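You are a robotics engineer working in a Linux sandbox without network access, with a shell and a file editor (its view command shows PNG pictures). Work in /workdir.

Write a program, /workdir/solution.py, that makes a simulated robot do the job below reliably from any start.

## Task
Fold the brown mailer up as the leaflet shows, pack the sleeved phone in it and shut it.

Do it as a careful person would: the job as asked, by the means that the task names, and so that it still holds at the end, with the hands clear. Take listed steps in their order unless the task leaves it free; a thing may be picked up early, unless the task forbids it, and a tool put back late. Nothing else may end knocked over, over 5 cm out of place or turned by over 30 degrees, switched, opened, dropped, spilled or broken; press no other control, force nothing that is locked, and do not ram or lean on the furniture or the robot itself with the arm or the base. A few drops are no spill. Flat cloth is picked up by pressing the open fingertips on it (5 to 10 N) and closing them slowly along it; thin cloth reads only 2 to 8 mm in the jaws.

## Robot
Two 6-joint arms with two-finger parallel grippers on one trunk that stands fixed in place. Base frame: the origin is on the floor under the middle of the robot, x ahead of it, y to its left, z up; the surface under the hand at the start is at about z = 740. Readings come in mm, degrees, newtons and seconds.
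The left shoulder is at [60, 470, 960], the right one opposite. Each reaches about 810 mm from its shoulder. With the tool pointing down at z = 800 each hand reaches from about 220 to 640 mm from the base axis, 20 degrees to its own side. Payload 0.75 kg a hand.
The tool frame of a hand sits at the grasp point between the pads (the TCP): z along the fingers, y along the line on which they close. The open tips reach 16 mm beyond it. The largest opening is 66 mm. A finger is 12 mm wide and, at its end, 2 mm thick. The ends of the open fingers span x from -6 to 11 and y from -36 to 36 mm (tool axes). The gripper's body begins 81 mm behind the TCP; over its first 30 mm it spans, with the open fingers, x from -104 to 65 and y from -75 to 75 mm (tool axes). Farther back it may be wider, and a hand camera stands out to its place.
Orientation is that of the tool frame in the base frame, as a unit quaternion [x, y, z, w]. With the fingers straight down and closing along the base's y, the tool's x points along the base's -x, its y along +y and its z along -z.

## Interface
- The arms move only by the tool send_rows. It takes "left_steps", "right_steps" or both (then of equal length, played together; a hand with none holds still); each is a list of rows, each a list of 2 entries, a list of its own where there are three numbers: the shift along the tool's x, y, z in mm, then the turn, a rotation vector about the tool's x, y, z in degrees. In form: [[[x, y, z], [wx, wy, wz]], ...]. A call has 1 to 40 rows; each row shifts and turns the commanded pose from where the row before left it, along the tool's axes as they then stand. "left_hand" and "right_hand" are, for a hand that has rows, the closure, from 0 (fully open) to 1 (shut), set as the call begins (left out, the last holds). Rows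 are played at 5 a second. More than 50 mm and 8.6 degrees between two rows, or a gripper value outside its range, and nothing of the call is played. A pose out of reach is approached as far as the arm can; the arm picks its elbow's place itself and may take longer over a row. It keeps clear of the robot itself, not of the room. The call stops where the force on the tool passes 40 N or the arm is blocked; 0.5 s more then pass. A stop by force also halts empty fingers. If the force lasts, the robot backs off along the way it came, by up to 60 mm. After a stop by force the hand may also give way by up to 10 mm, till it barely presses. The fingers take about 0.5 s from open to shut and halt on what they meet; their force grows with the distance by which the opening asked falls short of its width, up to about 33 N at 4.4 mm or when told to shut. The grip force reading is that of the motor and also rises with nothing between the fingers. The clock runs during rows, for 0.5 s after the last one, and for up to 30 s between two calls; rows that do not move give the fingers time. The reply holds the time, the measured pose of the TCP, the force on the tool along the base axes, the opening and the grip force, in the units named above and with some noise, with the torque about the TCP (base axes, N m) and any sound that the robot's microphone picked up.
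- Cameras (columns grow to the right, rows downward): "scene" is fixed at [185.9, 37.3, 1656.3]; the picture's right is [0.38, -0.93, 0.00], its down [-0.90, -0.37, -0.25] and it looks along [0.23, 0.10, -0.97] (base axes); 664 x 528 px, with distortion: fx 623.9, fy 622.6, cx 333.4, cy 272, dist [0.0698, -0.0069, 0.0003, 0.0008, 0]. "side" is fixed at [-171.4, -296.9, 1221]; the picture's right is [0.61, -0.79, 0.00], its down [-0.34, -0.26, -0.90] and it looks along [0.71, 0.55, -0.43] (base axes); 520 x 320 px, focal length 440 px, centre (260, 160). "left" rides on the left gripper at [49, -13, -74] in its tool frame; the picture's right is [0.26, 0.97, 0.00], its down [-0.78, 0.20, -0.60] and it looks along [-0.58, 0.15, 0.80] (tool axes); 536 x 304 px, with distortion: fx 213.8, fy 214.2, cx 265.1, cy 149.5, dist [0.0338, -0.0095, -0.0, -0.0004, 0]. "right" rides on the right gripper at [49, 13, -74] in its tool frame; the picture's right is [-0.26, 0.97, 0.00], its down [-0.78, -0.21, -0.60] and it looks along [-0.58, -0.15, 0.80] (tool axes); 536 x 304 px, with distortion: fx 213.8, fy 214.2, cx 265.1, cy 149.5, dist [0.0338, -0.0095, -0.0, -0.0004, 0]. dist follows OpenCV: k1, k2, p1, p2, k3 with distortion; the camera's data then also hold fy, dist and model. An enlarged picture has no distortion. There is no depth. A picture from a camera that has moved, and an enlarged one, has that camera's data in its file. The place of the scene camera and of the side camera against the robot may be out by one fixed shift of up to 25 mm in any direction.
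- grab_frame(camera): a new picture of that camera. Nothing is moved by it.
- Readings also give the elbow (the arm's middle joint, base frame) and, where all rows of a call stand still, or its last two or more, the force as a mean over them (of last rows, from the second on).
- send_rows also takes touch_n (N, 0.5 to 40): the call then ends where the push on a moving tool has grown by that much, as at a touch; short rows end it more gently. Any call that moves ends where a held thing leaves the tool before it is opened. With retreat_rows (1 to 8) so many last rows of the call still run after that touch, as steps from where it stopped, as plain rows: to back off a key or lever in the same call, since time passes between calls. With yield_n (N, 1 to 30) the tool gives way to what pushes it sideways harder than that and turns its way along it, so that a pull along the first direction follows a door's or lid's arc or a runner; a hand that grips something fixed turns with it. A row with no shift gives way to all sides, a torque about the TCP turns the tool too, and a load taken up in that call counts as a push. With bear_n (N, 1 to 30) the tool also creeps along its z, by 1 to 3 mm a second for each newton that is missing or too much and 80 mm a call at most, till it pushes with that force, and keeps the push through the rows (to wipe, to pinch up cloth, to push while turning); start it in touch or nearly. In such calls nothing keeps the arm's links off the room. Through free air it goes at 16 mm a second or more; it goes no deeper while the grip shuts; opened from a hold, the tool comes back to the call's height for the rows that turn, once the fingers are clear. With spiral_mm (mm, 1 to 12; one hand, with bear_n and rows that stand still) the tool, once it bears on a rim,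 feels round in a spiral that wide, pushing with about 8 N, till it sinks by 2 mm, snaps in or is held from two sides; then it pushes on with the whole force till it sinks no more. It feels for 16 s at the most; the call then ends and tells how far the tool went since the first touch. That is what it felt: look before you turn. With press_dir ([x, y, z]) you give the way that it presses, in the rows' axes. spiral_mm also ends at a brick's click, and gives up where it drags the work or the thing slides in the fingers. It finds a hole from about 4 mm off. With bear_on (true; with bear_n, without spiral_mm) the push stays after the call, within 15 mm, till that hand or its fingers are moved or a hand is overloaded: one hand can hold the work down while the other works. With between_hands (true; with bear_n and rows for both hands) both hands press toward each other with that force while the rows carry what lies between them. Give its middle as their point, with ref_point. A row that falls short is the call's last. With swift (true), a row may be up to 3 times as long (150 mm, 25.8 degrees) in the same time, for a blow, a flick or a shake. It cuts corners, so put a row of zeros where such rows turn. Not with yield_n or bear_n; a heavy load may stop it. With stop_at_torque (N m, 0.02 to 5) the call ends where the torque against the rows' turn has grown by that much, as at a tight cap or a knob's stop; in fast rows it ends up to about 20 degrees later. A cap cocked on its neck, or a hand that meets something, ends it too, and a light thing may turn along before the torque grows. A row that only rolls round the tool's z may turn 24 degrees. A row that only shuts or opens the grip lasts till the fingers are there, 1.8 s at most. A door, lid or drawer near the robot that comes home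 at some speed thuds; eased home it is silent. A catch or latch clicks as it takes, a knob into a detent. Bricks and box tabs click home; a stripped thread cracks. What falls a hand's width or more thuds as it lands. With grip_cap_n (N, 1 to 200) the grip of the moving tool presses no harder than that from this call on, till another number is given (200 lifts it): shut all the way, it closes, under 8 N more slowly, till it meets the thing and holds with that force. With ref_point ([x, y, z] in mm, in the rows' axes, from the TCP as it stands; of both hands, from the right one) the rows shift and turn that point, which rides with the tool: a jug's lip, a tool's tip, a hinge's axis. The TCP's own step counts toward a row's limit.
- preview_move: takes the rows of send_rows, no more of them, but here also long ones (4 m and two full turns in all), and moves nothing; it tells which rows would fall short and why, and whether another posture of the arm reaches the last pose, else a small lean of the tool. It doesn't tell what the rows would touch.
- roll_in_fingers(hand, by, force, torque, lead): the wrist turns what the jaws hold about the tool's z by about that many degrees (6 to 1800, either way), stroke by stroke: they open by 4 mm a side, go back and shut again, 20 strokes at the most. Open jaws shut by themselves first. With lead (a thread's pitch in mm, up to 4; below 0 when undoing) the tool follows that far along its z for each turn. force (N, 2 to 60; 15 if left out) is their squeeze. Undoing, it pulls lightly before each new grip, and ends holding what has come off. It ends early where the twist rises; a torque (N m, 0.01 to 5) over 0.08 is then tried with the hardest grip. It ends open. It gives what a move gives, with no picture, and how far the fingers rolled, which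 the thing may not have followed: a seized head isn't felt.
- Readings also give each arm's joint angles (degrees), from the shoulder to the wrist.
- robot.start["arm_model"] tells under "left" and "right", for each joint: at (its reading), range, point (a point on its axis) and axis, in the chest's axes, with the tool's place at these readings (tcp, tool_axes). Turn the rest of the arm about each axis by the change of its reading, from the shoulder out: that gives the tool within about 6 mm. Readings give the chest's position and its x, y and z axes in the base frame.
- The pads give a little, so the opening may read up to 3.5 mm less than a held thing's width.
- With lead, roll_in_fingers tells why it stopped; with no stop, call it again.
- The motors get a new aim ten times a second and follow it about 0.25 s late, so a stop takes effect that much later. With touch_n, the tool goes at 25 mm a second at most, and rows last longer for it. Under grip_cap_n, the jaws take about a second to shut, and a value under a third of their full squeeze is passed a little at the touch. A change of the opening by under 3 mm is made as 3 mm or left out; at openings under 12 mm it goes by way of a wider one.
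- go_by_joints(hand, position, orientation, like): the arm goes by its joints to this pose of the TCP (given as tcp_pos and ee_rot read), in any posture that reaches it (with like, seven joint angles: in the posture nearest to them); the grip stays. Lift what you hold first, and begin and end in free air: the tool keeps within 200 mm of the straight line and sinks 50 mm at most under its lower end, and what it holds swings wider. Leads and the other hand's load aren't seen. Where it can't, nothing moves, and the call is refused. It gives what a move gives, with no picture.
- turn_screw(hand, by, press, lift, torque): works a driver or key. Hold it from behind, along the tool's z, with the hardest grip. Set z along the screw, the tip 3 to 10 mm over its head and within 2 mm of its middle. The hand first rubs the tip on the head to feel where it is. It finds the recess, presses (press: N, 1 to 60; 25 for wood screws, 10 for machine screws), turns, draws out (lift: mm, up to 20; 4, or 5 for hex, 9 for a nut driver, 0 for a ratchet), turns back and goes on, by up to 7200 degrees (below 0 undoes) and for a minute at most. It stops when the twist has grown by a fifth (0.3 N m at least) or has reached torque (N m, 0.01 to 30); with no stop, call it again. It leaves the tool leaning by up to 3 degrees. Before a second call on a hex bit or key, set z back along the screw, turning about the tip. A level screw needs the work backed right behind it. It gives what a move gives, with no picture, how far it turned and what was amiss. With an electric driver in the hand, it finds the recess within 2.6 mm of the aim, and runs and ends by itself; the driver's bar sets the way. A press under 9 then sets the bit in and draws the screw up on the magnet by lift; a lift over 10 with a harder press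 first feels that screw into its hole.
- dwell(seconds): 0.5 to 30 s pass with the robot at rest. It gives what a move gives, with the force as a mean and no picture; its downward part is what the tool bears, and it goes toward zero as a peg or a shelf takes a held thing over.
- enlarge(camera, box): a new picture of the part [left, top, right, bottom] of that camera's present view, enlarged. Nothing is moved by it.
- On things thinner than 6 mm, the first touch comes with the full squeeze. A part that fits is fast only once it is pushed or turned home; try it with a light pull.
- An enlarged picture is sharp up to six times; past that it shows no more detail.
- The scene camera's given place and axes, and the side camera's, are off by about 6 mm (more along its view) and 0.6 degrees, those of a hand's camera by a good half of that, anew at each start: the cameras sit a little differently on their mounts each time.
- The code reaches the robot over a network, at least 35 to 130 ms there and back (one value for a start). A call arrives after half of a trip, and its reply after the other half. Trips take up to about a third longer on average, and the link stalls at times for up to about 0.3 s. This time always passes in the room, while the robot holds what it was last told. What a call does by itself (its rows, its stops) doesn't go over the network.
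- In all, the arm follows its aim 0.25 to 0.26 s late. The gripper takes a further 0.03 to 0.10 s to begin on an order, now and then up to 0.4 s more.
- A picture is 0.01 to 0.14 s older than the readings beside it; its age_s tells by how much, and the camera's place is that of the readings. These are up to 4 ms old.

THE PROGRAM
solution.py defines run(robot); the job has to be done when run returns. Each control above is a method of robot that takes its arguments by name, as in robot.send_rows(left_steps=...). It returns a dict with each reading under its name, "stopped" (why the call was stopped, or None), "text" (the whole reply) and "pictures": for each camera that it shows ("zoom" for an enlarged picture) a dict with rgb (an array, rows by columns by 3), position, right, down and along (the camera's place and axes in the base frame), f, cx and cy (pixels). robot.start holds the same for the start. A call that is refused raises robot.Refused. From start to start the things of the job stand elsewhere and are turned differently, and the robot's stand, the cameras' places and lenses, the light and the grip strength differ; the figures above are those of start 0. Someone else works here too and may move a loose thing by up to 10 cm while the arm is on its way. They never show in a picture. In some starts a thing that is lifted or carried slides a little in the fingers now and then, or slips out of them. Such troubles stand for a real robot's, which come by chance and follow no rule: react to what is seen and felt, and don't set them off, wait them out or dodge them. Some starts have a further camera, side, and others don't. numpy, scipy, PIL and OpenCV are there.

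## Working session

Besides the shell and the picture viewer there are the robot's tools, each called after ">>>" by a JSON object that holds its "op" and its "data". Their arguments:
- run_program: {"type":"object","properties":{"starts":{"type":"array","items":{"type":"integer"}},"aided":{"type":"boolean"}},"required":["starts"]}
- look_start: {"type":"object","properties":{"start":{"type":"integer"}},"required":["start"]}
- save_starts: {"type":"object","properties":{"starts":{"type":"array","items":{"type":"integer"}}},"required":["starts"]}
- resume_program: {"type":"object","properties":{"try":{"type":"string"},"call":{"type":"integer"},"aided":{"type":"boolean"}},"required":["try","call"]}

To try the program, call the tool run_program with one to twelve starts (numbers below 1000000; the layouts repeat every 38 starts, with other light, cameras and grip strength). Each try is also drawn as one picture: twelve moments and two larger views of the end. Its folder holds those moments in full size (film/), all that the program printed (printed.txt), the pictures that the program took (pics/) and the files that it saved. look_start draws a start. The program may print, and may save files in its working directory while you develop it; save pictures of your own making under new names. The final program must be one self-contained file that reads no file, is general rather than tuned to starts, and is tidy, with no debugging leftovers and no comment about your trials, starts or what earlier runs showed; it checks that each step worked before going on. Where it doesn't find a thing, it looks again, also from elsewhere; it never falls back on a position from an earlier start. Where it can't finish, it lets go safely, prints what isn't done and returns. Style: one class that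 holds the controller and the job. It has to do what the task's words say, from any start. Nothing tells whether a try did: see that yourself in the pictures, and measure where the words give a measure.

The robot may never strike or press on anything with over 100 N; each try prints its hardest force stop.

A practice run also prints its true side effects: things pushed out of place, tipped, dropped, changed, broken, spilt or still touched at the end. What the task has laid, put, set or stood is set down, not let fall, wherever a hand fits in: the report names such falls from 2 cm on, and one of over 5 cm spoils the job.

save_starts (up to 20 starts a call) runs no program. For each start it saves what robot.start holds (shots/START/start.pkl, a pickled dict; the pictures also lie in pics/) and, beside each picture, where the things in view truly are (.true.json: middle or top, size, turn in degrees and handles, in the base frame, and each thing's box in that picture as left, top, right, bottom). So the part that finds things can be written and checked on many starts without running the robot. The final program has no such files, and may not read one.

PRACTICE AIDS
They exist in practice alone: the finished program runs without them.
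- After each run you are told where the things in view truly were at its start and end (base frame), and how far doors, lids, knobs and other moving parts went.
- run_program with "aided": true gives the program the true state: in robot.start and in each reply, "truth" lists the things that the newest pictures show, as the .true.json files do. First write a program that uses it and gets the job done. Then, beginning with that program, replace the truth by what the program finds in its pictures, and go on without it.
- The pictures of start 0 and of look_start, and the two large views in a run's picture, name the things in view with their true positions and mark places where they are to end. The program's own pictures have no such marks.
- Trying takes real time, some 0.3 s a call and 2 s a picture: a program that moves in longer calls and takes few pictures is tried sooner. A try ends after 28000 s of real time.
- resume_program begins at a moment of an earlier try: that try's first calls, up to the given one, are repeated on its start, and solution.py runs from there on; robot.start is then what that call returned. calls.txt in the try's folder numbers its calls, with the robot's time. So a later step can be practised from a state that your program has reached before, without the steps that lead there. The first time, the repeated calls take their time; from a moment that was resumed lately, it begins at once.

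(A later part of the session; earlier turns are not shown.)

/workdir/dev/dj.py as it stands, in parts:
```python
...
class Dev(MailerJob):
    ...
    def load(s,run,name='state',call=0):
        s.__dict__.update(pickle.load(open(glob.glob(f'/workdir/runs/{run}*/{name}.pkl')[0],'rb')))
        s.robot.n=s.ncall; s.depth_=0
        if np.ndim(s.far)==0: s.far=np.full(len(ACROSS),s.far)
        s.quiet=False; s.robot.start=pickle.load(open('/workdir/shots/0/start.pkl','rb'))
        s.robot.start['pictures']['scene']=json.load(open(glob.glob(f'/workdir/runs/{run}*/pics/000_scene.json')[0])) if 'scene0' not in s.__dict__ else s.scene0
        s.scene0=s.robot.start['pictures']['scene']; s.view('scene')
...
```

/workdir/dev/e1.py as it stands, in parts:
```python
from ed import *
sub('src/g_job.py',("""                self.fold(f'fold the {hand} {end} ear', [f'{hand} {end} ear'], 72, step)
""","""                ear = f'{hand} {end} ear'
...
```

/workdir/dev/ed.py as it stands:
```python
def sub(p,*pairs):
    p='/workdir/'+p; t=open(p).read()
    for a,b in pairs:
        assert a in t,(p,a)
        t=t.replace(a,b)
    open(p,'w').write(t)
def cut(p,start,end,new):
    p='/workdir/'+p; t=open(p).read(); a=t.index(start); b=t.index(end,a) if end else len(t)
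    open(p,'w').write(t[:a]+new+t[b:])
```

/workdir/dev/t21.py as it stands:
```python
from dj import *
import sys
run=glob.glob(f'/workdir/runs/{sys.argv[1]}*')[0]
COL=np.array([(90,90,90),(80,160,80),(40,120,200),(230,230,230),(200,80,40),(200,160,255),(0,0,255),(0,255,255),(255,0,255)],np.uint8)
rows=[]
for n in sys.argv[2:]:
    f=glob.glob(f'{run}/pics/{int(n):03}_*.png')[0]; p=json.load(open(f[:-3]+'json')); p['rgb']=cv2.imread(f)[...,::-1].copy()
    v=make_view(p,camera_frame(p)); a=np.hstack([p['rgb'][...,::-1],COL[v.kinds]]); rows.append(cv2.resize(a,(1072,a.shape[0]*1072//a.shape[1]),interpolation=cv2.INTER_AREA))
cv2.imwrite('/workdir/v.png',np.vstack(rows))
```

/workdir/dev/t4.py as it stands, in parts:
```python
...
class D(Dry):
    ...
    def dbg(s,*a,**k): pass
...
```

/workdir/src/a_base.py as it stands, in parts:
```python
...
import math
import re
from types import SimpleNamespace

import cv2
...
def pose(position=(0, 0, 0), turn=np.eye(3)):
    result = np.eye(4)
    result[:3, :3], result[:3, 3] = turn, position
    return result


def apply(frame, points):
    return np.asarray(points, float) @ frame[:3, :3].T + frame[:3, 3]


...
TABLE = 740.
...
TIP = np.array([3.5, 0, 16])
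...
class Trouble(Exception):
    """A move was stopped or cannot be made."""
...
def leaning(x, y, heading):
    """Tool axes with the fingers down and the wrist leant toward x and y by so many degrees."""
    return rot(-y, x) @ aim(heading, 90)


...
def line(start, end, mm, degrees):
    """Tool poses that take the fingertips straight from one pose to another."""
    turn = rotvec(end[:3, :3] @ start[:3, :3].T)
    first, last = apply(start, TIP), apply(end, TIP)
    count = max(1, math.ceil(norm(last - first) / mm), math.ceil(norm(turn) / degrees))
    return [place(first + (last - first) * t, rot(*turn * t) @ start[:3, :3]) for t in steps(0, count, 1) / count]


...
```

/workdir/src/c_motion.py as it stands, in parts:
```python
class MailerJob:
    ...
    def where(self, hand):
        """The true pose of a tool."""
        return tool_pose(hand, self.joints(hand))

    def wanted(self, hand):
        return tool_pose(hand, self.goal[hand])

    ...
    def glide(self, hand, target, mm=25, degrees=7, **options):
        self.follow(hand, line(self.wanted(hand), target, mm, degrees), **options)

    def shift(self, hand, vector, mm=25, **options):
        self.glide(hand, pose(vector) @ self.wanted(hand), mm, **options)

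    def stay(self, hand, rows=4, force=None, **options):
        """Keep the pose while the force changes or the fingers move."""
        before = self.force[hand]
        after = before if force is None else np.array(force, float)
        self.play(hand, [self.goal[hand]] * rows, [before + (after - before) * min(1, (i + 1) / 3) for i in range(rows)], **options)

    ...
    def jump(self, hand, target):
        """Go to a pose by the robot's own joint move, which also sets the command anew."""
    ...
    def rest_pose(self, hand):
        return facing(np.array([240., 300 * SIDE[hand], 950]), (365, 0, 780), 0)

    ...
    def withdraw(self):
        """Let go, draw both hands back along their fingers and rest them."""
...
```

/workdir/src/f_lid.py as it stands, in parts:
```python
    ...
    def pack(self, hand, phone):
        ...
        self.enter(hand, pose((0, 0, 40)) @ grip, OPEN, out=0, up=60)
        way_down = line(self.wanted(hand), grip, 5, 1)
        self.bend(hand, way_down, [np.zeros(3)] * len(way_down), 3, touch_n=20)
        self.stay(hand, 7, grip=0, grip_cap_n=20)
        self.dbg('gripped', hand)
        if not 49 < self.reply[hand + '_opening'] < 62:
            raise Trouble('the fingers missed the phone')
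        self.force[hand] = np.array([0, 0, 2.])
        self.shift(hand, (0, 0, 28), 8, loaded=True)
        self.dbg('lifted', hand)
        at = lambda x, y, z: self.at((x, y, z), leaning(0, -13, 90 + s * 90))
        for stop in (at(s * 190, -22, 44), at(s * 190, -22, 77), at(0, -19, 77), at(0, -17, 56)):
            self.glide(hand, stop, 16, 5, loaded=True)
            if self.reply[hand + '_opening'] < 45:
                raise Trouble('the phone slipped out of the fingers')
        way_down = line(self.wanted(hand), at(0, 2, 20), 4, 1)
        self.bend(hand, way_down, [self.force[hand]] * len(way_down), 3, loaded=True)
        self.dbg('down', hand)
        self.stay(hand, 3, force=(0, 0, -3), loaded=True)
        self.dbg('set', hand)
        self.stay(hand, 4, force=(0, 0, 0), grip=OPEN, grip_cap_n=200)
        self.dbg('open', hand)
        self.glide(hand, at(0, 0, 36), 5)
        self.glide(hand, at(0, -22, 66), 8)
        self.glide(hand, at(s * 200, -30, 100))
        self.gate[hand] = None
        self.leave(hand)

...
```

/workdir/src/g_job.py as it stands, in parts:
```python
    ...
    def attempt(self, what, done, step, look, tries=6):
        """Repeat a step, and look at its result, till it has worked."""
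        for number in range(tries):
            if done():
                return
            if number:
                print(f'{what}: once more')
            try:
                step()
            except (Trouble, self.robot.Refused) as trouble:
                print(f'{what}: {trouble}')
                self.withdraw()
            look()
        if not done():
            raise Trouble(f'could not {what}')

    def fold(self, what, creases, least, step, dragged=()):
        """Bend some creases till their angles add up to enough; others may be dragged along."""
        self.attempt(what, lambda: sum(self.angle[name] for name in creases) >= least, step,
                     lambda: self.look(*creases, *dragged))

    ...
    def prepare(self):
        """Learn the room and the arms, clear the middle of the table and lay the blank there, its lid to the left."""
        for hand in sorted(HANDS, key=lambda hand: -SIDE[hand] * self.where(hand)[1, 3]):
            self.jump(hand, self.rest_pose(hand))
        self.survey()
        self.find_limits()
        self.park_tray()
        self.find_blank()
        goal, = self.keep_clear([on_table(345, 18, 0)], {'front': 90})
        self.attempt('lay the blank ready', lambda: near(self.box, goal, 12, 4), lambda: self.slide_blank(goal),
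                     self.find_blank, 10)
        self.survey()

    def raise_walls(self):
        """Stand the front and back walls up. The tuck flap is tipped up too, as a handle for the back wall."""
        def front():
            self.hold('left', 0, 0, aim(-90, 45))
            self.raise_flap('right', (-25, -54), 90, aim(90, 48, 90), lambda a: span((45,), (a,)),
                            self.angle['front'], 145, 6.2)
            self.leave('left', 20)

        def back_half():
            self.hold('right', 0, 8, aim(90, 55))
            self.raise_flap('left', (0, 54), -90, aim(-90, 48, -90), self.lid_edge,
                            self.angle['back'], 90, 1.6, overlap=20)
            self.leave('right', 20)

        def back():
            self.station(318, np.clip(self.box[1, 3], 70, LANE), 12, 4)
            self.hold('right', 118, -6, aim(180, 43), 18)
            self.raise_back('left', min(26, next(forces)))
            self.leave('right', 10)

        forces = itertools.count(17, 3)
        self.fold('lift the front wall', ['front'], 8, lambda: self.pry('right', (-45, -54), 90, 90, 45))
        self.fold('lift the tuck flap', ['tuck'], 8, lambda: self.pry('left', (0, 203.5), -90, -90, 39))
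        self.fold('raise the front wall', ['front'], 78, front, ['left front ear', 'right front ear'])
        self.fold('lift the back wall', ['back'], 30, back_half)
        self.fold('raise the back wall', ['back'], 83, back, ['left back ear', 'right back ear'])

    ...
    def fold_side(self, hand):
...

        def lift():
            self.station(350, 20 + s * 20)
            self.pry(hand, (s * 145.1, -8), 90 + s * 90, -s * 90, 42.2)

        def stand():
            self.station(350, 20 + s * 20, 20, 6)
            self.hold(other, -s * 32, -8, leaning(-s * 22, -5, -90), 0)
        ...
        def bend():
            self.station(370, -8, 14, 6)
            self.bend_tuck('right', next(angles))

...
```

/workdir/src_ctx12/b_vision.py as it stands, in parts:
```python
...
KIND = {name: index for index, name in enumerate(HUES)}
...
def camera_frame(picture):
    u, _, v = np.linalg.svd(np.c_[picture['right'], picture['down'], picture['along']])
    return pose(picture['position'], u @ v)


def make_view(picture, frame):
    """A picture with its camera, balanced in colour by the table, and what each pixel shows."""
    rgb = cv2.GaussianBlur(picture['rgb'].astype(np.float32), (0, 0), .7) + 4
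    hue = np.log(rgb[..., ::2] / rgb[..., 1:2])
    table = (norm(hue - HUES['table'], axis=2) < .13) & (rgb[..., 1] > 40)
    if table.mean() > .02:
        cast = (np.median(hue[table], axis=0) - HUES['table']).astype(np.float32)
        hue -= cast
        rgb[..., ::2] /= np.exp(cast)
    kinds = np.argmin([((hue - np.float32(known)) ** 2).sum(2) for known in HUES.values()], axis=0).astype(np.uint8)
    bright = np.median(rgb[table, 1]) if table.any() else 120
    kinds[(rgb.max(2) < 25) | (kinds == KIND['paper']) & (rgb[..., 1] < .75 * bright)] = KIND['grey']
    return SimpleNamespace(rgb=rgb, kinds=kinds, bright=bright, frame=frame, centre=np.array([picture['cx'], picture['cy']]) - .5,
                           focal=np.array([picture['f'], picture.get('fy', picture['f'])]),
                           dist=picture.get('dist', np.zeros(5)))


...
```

View /workdir/v.png

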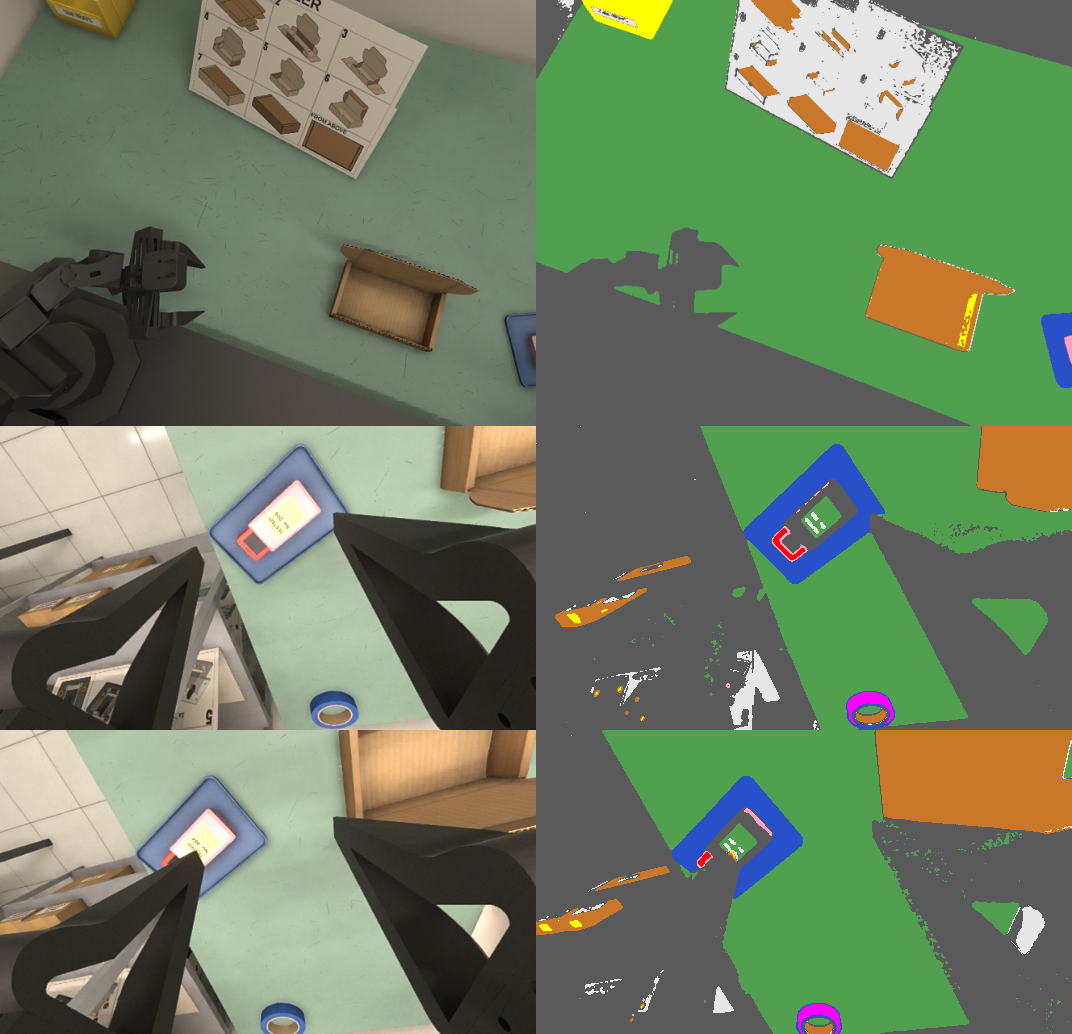

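```bash
cd /workdir/dev; python3 - <<'E'
import cv2,numpy as np,glob
a=cv2.imread('/workdir/runs/104_start77/pics/872_right.png')[...,::-1]
print(a[70,300],a[110,270],a[92,290],a[120,240],a[60,100],a[150,300],a[30,500],a[30,460])
# how much glare in hand pictures per run
for r in sorted(glob.glob('/workdir/runs/09[6-9]_*')+glob.glob('/workdir/runs/10[0-4]_*')):
    fs=sorted(glob.glob(r+'/pics/*_right.png')+glob.glob(r+'/pics/*_zoom.png'))[::4]
    if len(fs)<8: continue
    s=[(cv2.imread(f)[...,2]>250).mean() for f in fs]; i=int(np.argmax(s)); print(r[14:],round(np.median(s),3),round(max(s),3),fs[i].split('/')[-1])
E
```

```text
[253 241 234] [254 250 243] [253 253 189] [192 112 112] [225 213 192] [167 186 158] [200 156 107] [136 100  66]
096_start61 0.0 0.027 000_right.png
096_start62 0.0 0.001 045_right.png
096_start63 0.0 0.001 917_zoom.png
096_start64 0.0 0.006 857_zoom.png
096_start65 0.0 0.013 085_right.png
096_start66 0.0 0.014 340_zoom.png
097_start67 0.0 0.001 740_zoom.png
097_start68 0.003 0.191 046_right.png
097_start69 0.0 0.015 081_right.png
097_start70 0.001 0.004 936_zoom.png
097_start71 0.0 0.001 495_zoom.png
097_start72 0.0 0.003 873_zoom.png
097_start73 0.0 0.017 825_right.png
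097_start74 0.0 0.003 070_right.png
097_start75 0.0 0.008 045_right.png
104_start109 0.001 0.018 000_right.png
104_start76 0.0 0.044 000_right.png
104_start77 0.003 0.118 070_right.png
104_start78 0.0 0.008 083_right.png
104_start79 0.0 0.002 606_zoom.png
104_start95 0.0 0.006 041_right.png
```

```bash
cd /workdir/dev; python3 - <<'E'
from ed import *
sub('../src/b_vision.py',("""    return SimpleNamespace(rgb=rgb,""","""    glare = (picture['rgb'][..., 0] > 246) & (kinds != KIND['card'])     # a washed-out sleeve keeps a pink rim
    _, patches = cv2.connectedComponents(np.uint8(glare))
    kinds[glare & (np.bincount(patches[kinds == KIND['sleeve']], minlength=patches.max() + 1) > 8)[patches]] = KIND['sleeve']
    return SimpleNamespace(rgb=rgb,"""))
E
cat > t22.py <<'E'
from dj import *
COL=np.array([(90,90,90),(80,160,80),(40,120,200),(230,230,230),(200,80,40),(200,160,255),(0,0,255),(0,255,255),(255,0,255)],np.uint8)
L=[]
for f in glob.glob('/workdir/runs/09[6-9]_*/pics/*_right.png')+glob.glob('/workdir/runs/10[0-9]_*/pics/*_right.png')+glob.glob('/workdir/shots/*/pics/*_right.png')+glob.glob('/workdir/shots/*/pics/*_scene.png'):
    a=cv2.imread(f); 
    if (a[...,2]>246).sum()<500: continue
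    p=json.load(open(f[:-3]+'json')); p['rgb']=a[...,::-1].copy(); v=make_view(p,camera_frame(p))
    t=np.isin(v.kinds,(KIND['tray'],)); 
    if t.sum()<800: continue
    n,lab,st,c=cv2.connectedComponentsWithStats(np.uint8(t)); i=1+st[1:,4].argmax(); x,y,w,h=st[i,:4]
    g=(a[y:y+h,x:x+w,1]>235).sum()
    L.append((g,f,np.hstack([cv2.resize(im[y:y+h,x:x+w],(130,130)) for im in (a,COL[v.kinds])])))
L.sort(key=lambda l:-l[0]); print(len(L)); seen={}; S=[]
for l in L:
    k=l[1].split('/')[3]; seen[k]=seen.get(k,0)+1
    if seen[k]<=2: S.append(l)
S=S[:28]; print([s[1].split('/')[3][-8:] for s in S]); ims=[s[2] for s in S]; ims+=[ims[0]*0]*(-len(ims)%4)
cv2.imwrite('/workdir/v.png',np.vstack([np.hstack(ims[i:i+4]) for i in range(0,len(ims),4)]))
E
python3 t22.py
```

```text
120
['_start78', '_start66', '_start68', '_start68', '_start61', '_start77', '15', '_start61', '_start95', '_start75', 'start109', '12', '_start77', '_start95', '_start75', '29', '_start69', '_start73', '_start78', '_start70', '30', '_start74', '_start66', 'start109', '_start63', '_start69', '32', '_start74']Traceback (most recent call last):
  File "<stdin>", line 2, in <module>
  File "/workdir/dev/ed.py", line 2, in sub
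    p='/workdir/'+p; t=open(p).read()
                       ~~~~^^^
FileNotFoundError: [Errno 2] No such file or directory: '/workdir/../src/b_vision.py'
```

View /workdir/v.png

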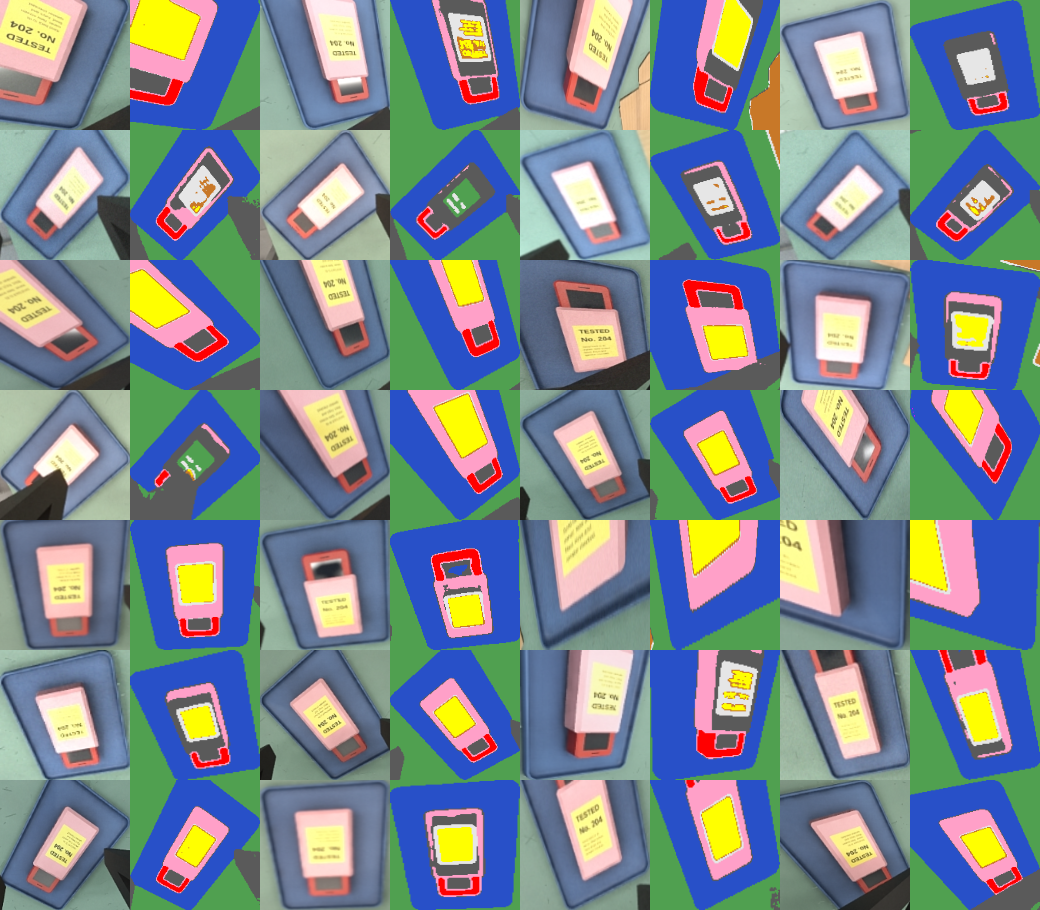

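```bash
cd /workdir/dev; python3 - <<'E'
from ed import *
sub('src/b_vision.py',("""    return SimpleNamespace(rgb=rgb,""","""    pink = np.isin(kinds, (KIND['sleeve'], KIND['phone']))
    glare = (picture['rgb'][..., 0] > 235) & (kinds != KIND['card'])       # next to pink, this is a washed-out sleeve
    count, patches = cv2.connectedComponents(cv2.dilate(np.uint8(glare | pink), np.ones((3, 3), np.uint8)))
    kinds[glare & (np.bincount(patches[pink], minlength=count) > 30)[patches]] = KIND['sleeve']
    return SimpleNamespace(rgb=rgb,"""))
E
python3 t22.py
```

```text
120
['_start78', '_start66', '_start68', '_start68', '_start61', '_start77', '15', '_start61', '_start95', '_start75', 'start109', '12', '_start77', '_start95', '_start75', '29', '_start69', '_start73', '_start78', '_start70', '30', '_start74', '_start66', 'start109', '_start63', '_start69', '32', '_start74']
```

View /workdir/v.png

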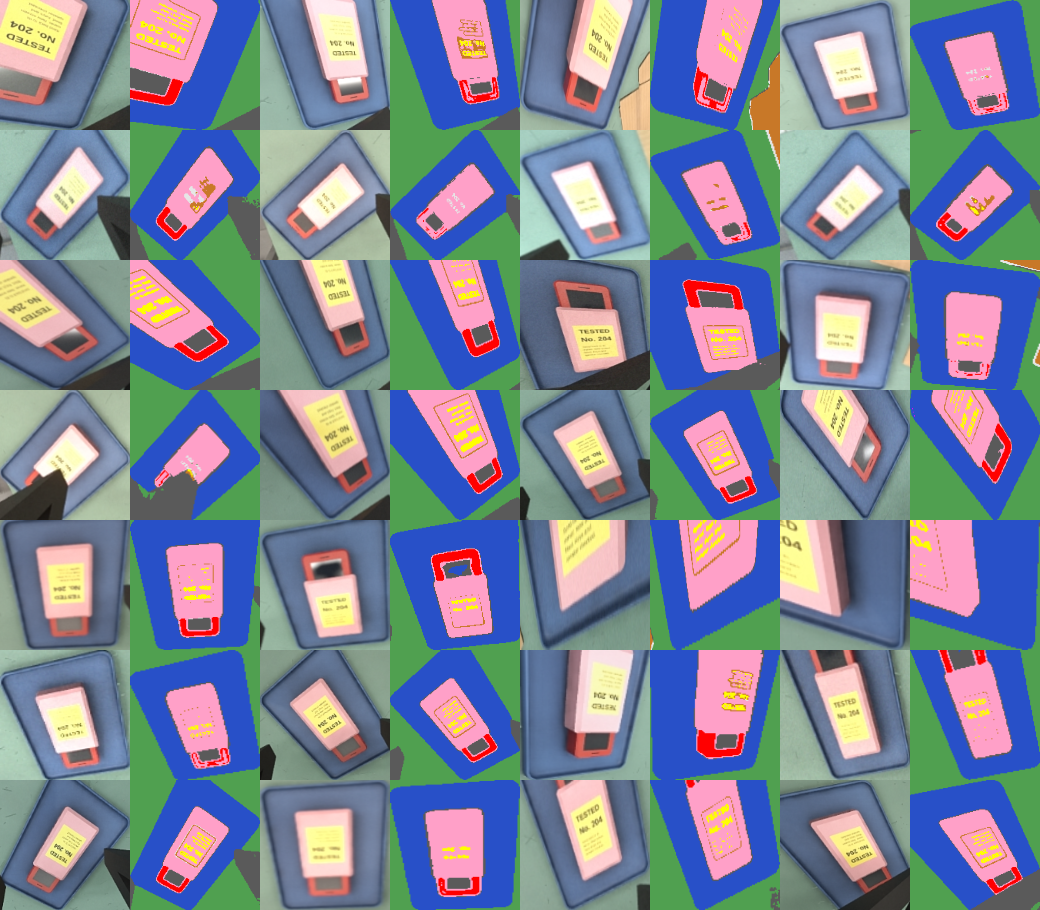

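```bash
cd /workdir; cat runs/104_start79/out.txt | cut -c1-170 | tail -75; grep -n -A12 "STEP lift the front" runs/104_start79/trace.txt | cut -c1-170 | head -16;  grep -n -A3 "STEP bend the tuck" runs/104_start79/trace.txt | cut -c1-170
```

```text
STEP fold the left back ear 0
LOOK11 0.97 [376.  12.] -90.1 e[0.6 0.2] -0.1 Lbe 89/89
STEP fold the left front ear 0
LOOK12 0.98 [378.  13.] -90.2 e[0.2 0.8] 0.1 Lfe 90/90
DUMP fold_ears 566
STEP lift the right side flap 0
STEP move the mailer 0
LOOK13 0.99 [347.  38.] -90.8 e[0.1 0.4] -0.2 front 90
STOP stopped in row 3 (right hand): the held thing left the tool; the comma
LOOK14 0.99 [348.  48.] -91.1 e[-0.   1.1] 0.1 Router -0 Rtop 6/-1 Rinner 3/12
STEP raise the right side wall 0
LOOK15 0.96 [348.  44.] -91.3 e[0.2 0.7] -0.1 back 86 Router 43/45 Rtop 65/52 Rinner 5/15
STEP latch the right side wall 0
HEARD click, click
seated pt [82.5 -8.4 56.7] err [-1.5 -0.9 -1.3] w 0.0 g 25.7 F [ 0.5  0.1 -3.6] oF [-0.7 -3.  21.2] {'Rtop': 92.6, 'Lfe': 89.7, 'Lbe': 88.9, 'Rinner': 86.5, 'Rfe': 89.4, 
LOOK16 0.98 [350.  42.] -91.3 e[0.2 0.3] 0.0 Router 90 Rtop 103/93 Rinner 53 Rfe 81/89
STEP press the right side wall home 0
LOOK17 0.99 [350.  40.] -91.7 e[0.5 0.4] 0.1 Rtop 90/95
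STEP lift the left side flap 0
STEP move the mailer 0
LOOK18 0.98 [353.  -1.] -89.9 e[0.2 0. ] 0.1 
LOOK19 0.99 [355.  -8.] -90.2 e[0.1 0. ] 0.1 Louter -0/0 Ltop 4/-0 Linner 9/14
STEP raise the left side wall 0
LOOK20 0.99 [355.  -5.] -90.0 e[-0.2 -0. ] 0.3 Louter 52/51 Ltop 52/58 Linner 23/16
STEP latch the left side wall 0
STOP stopped in row 3 (left hand): the held thing left the tool; the comman
HEARD click, click
seated pt [-87.6  -5.3  65.3] err [-0.2 -0.8 -2. ] w 0.0 g 25.9 F [-1.7  0.1 -4.3] oF [-0.1 -1.7 19.1] {'Rtop': 95.1, 'Ltop': 95.1, 'Rinner': 84.1, 'Louter': 89.4, 'Linne
LOOK21 0.98 [355.  -7.] -90.4 e[ 0.7 -0.5] -0.1 Louter 92/89 Ltop 104/94 Linner 54/86 Rtop 90/95 Rinner 90/84
STEP press the left side wall home 0
LOOK22 0.97 [354.  -4.] -90.9 e[ 0.5 -0.2] 0.1 Ltop 90/95 Rinner 90/84
DUMP fold_sides 853
phone [ 404. -342.] 18.0 0.57
STEP pack the phone 0
phone [ 400. -338.] 28.0 0.71
  true [-3.6 -0. ] 2
LOOK23 0.98 [353.  -4.] -91.5 e[0.4 0. ] 0.0 Rinner 90/84
phone [344.   0.] 156.0 0.17
phone [314. -30.] 90.0 0.18
phone [350.   0.] 6.0 0.59
DUMP pack_phone 898
STEP bend the left wing 0
LOOK24 0.98 [350.  -3.] -91.4 e[0.6 0.2] -0.2 Lwing 96/92 Rinner 90/84
STEP bend the right wing 0
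LOOK25 0.97 [349.  -5.] -91.4 e[0.3 0.2] 0.1 Rinner 90/84 Rwing 87/91
LOOK26 0.98 [349.  -5.] -91.4 e[0.3 0.2] 0.1 lid -3 tuck 11/12 Rinner 90/84
STEP bend the tuck flap 0
STEP move the mailer 0
LOOK27 0.98 [368.  -9.] -90.7 e[0.1 0.4] -0.1 Rinner 90/84
LOOK28 0.99 [376. -10.] -89.3 e[ 0.3 -0.3] 0.0 lid -1 tuck 43/50 Rinner 90/84
bend the tuck flap: once more
STEP bend the tuck flap 1
LOOK29 0.98 [388. -11.] -89.1 e[0.3 0.1] 0.2 lid -1 tuck 44/51 Rinner 90/84
bend the tuck flap: once more
STEP bend the tuck flap 2
STEP move the mailer 0
LOOK30 0.98 [371. -14.] -90.2 e[0.2 0. ] 0.1 tuck 45/56 Rinner 90/84
LOOK31 0.98 [386. -16.] -90.3 e[ 0.5 -0.1] 0.0 lid -1 tuck 47/55 Rinner 90/84
STEP lower the lid 0
STEP move the mailer 0
LOOK32 0.98 [370.  -9.] -90.7 e[0.4 0.4] -0.1 tuck 48/60 Rinner 90/84
LOOK33 0.95 [370.  -9.] -91.0 e[-0.1 -0.1] -0.0 lid 40 tuck 62/66 Lwing 97/92 Rinner 90/84
STEP shut the lid 0
LOOK34 0.99 [367.  -9.] -89.5 e[-0.7  1. ] -0.3 lid 40/40 tuck 66/66 Lwing 97/92 Rinner 90/84
STOP stopped in row 2 (right hand): the held thing left the tool; the comma
LOOK35 0.99 [365. -10.] -88.9 e[0.7 0.3] -0.2 lid 92 tuck 85/88 Lwing 97/92 Rinner 90/84
DUMP shut_lid 1121
STEP slide the mailer aside 0
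LOOK36 0.99 [364. 194.] -89.3 e[0.2 1.4] 0.1 Lwing 97/92
tray [ 400. -334.] 22.0 0.83
  true [-2.6 -0. ] 1
STEP slide the tray back 0
tray [458. -76.] 26.0 0.86
  true [-2.8 -1.7] 0
DUMP return_tray 1166
17:222 STEP lift the front wall 0
18-228 pressed pt [-46.4 -50.5   2.9] err [-0.  -0.2 -0.2] w 56.2 g 0.9 F [ 4.6  6.4 20.9] oF [0.1 0.2 0. ] {}
19-232 pinched pt [-48.3 -58.3   2.6] err [-1.8 -2.7  0.1] w 45.6 g 10.0 F [ 1.   0.9 12.6] oF [-0.8  0.1  0.1] {}
20-233 lifted pt [-47.2 -54.7   2.8] err [-0.7 -3.9  0. ] w 44.8 g 9.0 F [ -5.2 -13.1  23.1] oF [-0.1 -0.  -0.4] {}
21:241 STEP lift the front wall 1
22-247 pressed pt [-47.2 -50.9   2.9] err [ 0.3  0.4 -0.3] w 55.9 g 0.1 F [ 2.8  3.6 22.8] oF [-0.7  0.4  0.2] {}
23-251 pinched pt [-49.1 -57.9   2.7] err [-1.6 -0.8 -0.1] w 44.5 g 8.0 F [ 2.6  2.3 13.8] oF [-0.6  0.1  0.4] {}
24-252 lifted pt [-49.  -56.1   3. ] err [-1.3 -4.6  0.1] w 44.1 g 9.0 F [ -4.7 -15.   23.9] oF [ 0.5 -0.5  1.5] {}
25-253 lifted pt [-47.9 -53.3   3.2] err [-0.1 -1.2 -0.2] w 42.9 g 9.9 F [ -5.7 -16.2  23.7] oF [ 0.1 -0.   0.1] {}
26-255 lifted pt [-47.5 -52.1   2.8] err [ 0.2 -0.1 -0.8] w 42.9 g 9.6 F [ -4.  -14.9  24.2] oF [0.2 0.3 0.3] {}
27-256 held pt [-47.5 -51.1   3.1] err [ 0.3  0.8 -0.5] w 42.9 g 9.8 F [-1.5 -9.6 23.6] oF [-0.9 -0.8  0.1] {}
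28-268 DUMP lift_the_front_wall 268
29-268 STEP lift the tuck flap 0
30-274 pressed pt [  0.8 199.5   3.2] err [-0.1  0.1 -0.2] w 49.8 g 0.1 F [ 4.4  0.4 25.1] oF [ 1.  -0.6  0.6] {}
31-278 pinched pt [  0.3 200.5   3.2] err [-0.8 -2.5 -0.1] w 42.6 g 9.4 F [-2.3  3.9 21.2] oF [ 0.1 -0.4  0.8] {}
32-279 lifted pt [  0.2 200.1   3.2] err [-0.8  0.9 -0.2] w 42.6 g 8.7 F [-4.6  7.8 26.2] oF [-0.1  0.2  0.6] {}
236:967 STEP bend the tuck flap 0
237-967 STEP move the mailer 0
238-972 gripped pt [-31.2 -54.3  23.3] err [-1.2 -1.  -2.1] w 2.3 g 17.0 F [-0.3 -0.7  5.7] oF [-0.4 -1.6  0.9] {}
239-986 pinched pt [ 57.2  52.9 167.1] err [ 0.2 -0.3 -4. ] w 1.9 g 33.1 F [ 2.2 -3.2  1.6] oF [-0.2 -1.8 -0.2] {}
--
242:997 STEP bend the tuck flap 1
243-1002 pinched pt [ 55.7  35.8 164.2] err [-1.3  0.3 -1.4] w 1.9 g 32.7 F [ 3.3 -3.7  1.9] oF [-0.7  0.1  0. ] {}
244-1004 held pt [ 55.5  26.5 144.9] err [-1.5 -3.  -2.5] w 1.9 g 32.7 F [ 0.4 -3.   8. ] oF [-1.2 -0.5  0.6] {}
245-1007 off pt [104.4  14.8 167.5] err [ 1.  -0.9 -2.8] w 16.0 g 0.0 F [-2.2  3.3 -3.1] oF [-0.6 -0.2 -0.5] {}
246:1013 STEP bend the tuck flap 2
247-1013 STEP move the mailer 0
248-1018 gripped pt [-31.  -54.2  22.1] err [-1.  -1.  -3.3] w 2.3 g 17.4 F [-5.4 -2.7  0.7] oF [0.6 0.8 0.4] {}
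249-1032 pinched pt [ 57.1  40.2 164.3] err [ 0.1  1.6 -1.1] w 1.9 g 29.5 F [ 2.8 -3.5  2.8] oF [-0.8 -1.6  1. ] {}
```

```bash
cd /workdir; grep -B2 -A3 "STOP.*force\|STOP.*block" runs/104_start*/out.txt | cut -c1-220 | head -40
```

```text
runs/104_start79/out.txt-DUMP prepare 222
runs/104_start79/out.txt-STEP lift the front wall 0
runs/104_start79/out.txt:STOP stopped in row 21 (right hand): the force on the tool passed its limit
runs/104_start79/out.txt-lift the front wall: stopped in row 21 (right hand): the force on the tool passed its limit at 40 N (the readings are from after the stop); the commanded pose is now the measured one
runs/104_start79/out.txt-LOOK1 0.99 [343.  22.] 0.2 e[0.4 0.6] 0.0 front 3/4
runs/104_start79/out.txt-lift the front wall: once more
```

```bash
cd /workdir/dev; grep -n "grab_frame\|enlarge" ../runs/104_start79/calls.txt | awk -F: '$1>885 && $1<905' | cut -c1-150; ls ../runs/104_start79/pics | grep "^9[2-5].*png" | tr '\n' ' '
```

```text
886:886 1706.8 s grab_frame
889:889 1712.3 s grab_frame
894:894 1722.3 s grab_frame
901:901 1733.7 s grab_frame
929_scene.png 930_zoom.png 931_zoom.png 932_scene.png 935_right.png 940_right.png 947_scene.png 
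```

```bash
cd /workdir/dev; python3 t21.py 104_start79 932 935 940
```

```text
(no output)
```

View /workdir/v.png

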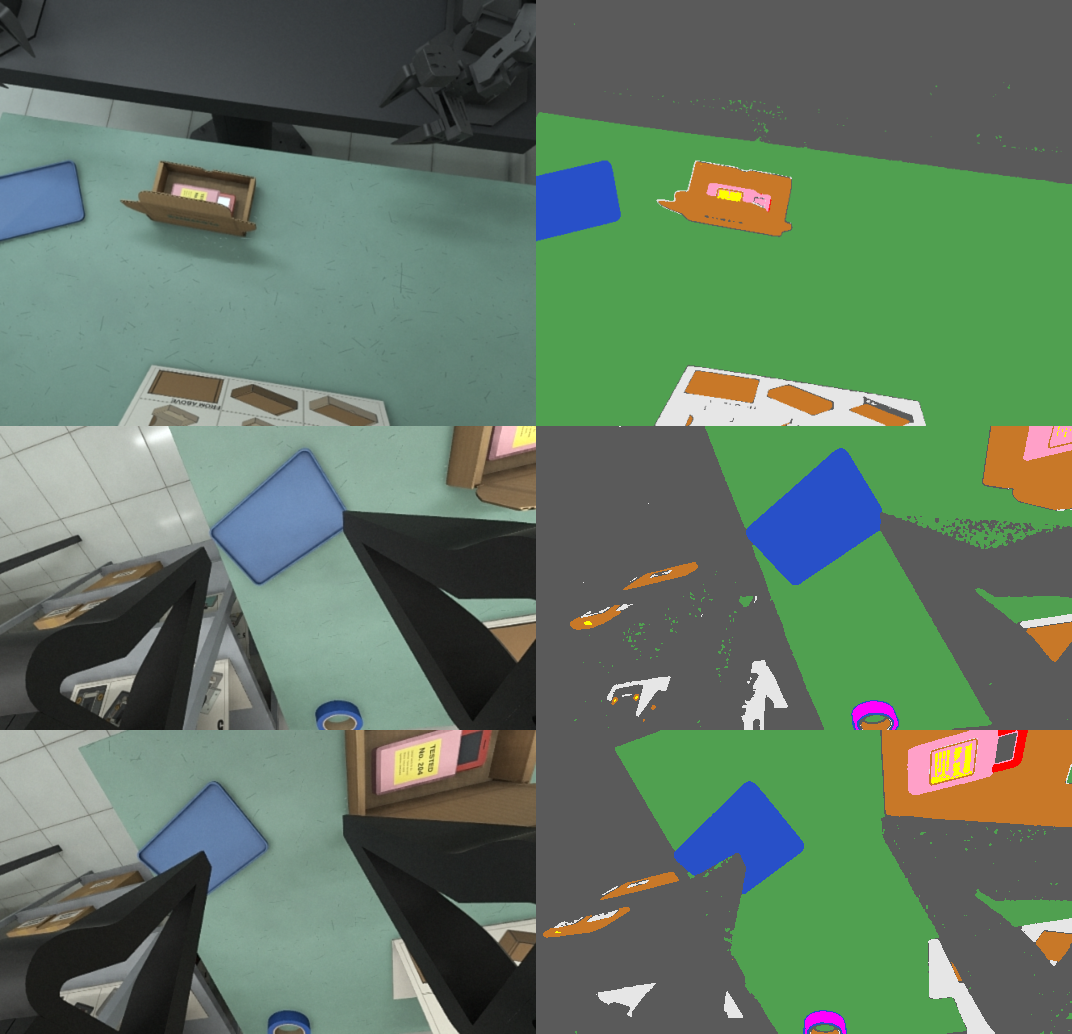

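```bash
cd /workdir/dev; python3 - <<'E'
from ed import *
sub('src/g_job.py',("""        forces = itertools.count(17, 3)
        self.fold('lift the front wall', ['front'], 8, lambda: self.pry('right', (-45, -54), 90, 90, 45))
""","""        def lift():
            self.pry('left' if self.box[1, 3] > 45 else 'right', (-45, -54), 90, 90, 45)

        forces = itertools.count(17, 3)
        self.fold('lift the front wall', ['front'], 8, lift)
"""),("""        except (Trouble, self.robot.Refused) as trouble:
            self.withdraw()
            print(f'Gave up: {trouble}. Not done: {", ".join(stages)}.')
""","""        except Exception as trouble:
            print(f'Gave up: {trouble}. Not done: {", ".join(stages)}.')
            self.withdraw()
"""))
sub('src/c_motion.py',("""            self.jump(hand, self.rest_pose(hand))
            self.contact[hand] = TIP

    def press""","""            with suppress(self.robot.Refused):
                self.jump(hand, self.rest_pose(hand))
            self.contact[hand] = TIP

    def press"""))
sub('src/a_base.py',("import re\n","import re\nfrom contextlib import suppress\n"))
sub('src/f_lid.py',("""        self.shift(hand, (0, 0, 28), 8, loaded=True)
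        self.dbg('lifted', hand)
        at = lambda x, y, z: self.at((x, y, z), leaning(0, -13, 90 + s * 90))
        for stop in (at(s * 190, -22, 44), at(s * 190, -22, 77), at(0, -19, 77), at(0, -17, 56)):
            self.glide(hand, stop, 16, 5, loaded=True)
            if self.reply[hand + '_opening'] < 45:
                raise Trouble('the phone slipped out of the fingers')
        way_down = line(self.wanted(hand), at(0, 2, 20), 4, 1)
        self.bend(hand, way_down, [self.force[hand]] * len(way_down), 3, loaded=True)
        self.dbg('down', hand)
        self.stay(hand, 3, force=(0, 0, -3), loaded=True)
""","""        at = lambda x, y, z: self.at((x, y, z), leaning(0, -13, 90 + s * 90))
        try:
            for stop in (pose((0, 0, 28)) @ grip, at(s * 190, -22, 44), at(s * 190, -22, 77), at(0, -19, 77), at(0, -17, 56)):
                self.glide(hand, stop, 16, 5, loaded=True)
                self.dbg('carried', hand)
                if self.reply[hand + '_opening'] < 45:
                    raise Trouble('the phone slipped out of the fingers')
            way_down = line(self.wanted(hand), at(0, 2, 20), 4, 1)
            self.bend(hand, way_down, [self.force[hand]] * len(way_down), 3, loaded=True)
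        except Trouble:
            if self.reply[hand + '_opening'] > 45:           # set the phone down on what is under it
                self.shift(hand, (0, 0, TABLE + 12 - apply(self.where(hand), TIP)[2]), 4, loaded=True, touch_n=12)
            raise
        self.dbg('down', hand)
        self.stay(hand, 3, force=(0, 0, -3), loaded=True)
"""))
E
python3 t4.py 2 "[33]" 2>&1 | head -5; cp sweep.py ../solution.py
```

```text
lift the front wall              body 30 l: | tab 69 l: | slab 35 l: | leaf 163 l: | lee 12 l:j5 | hands 99 l: t 39
lift the tuck flap               body 30 l: | tab 68 l: | slab 91 l: | leaf 180 l: | lee 13 l:j5 | hands 99 l: t 38
raise the front wall             body 22 l:lid | tab 25 l: | slab 44 r: | leaf 127 r: | lee 4 r:j5 | hands 15 r: t 44
lift the back wall               body 14 r:front | tab 36 l: | slab 64 r: | leaf 152 r: | lee 11 r:j2 | hands 12 l: t 46
move the mailer                  body 0 r:Rwing | tab 108 r: | slab 27 r: | leaf 154 l: | lee 3 r:j2 | hands 94 r: t 12
```

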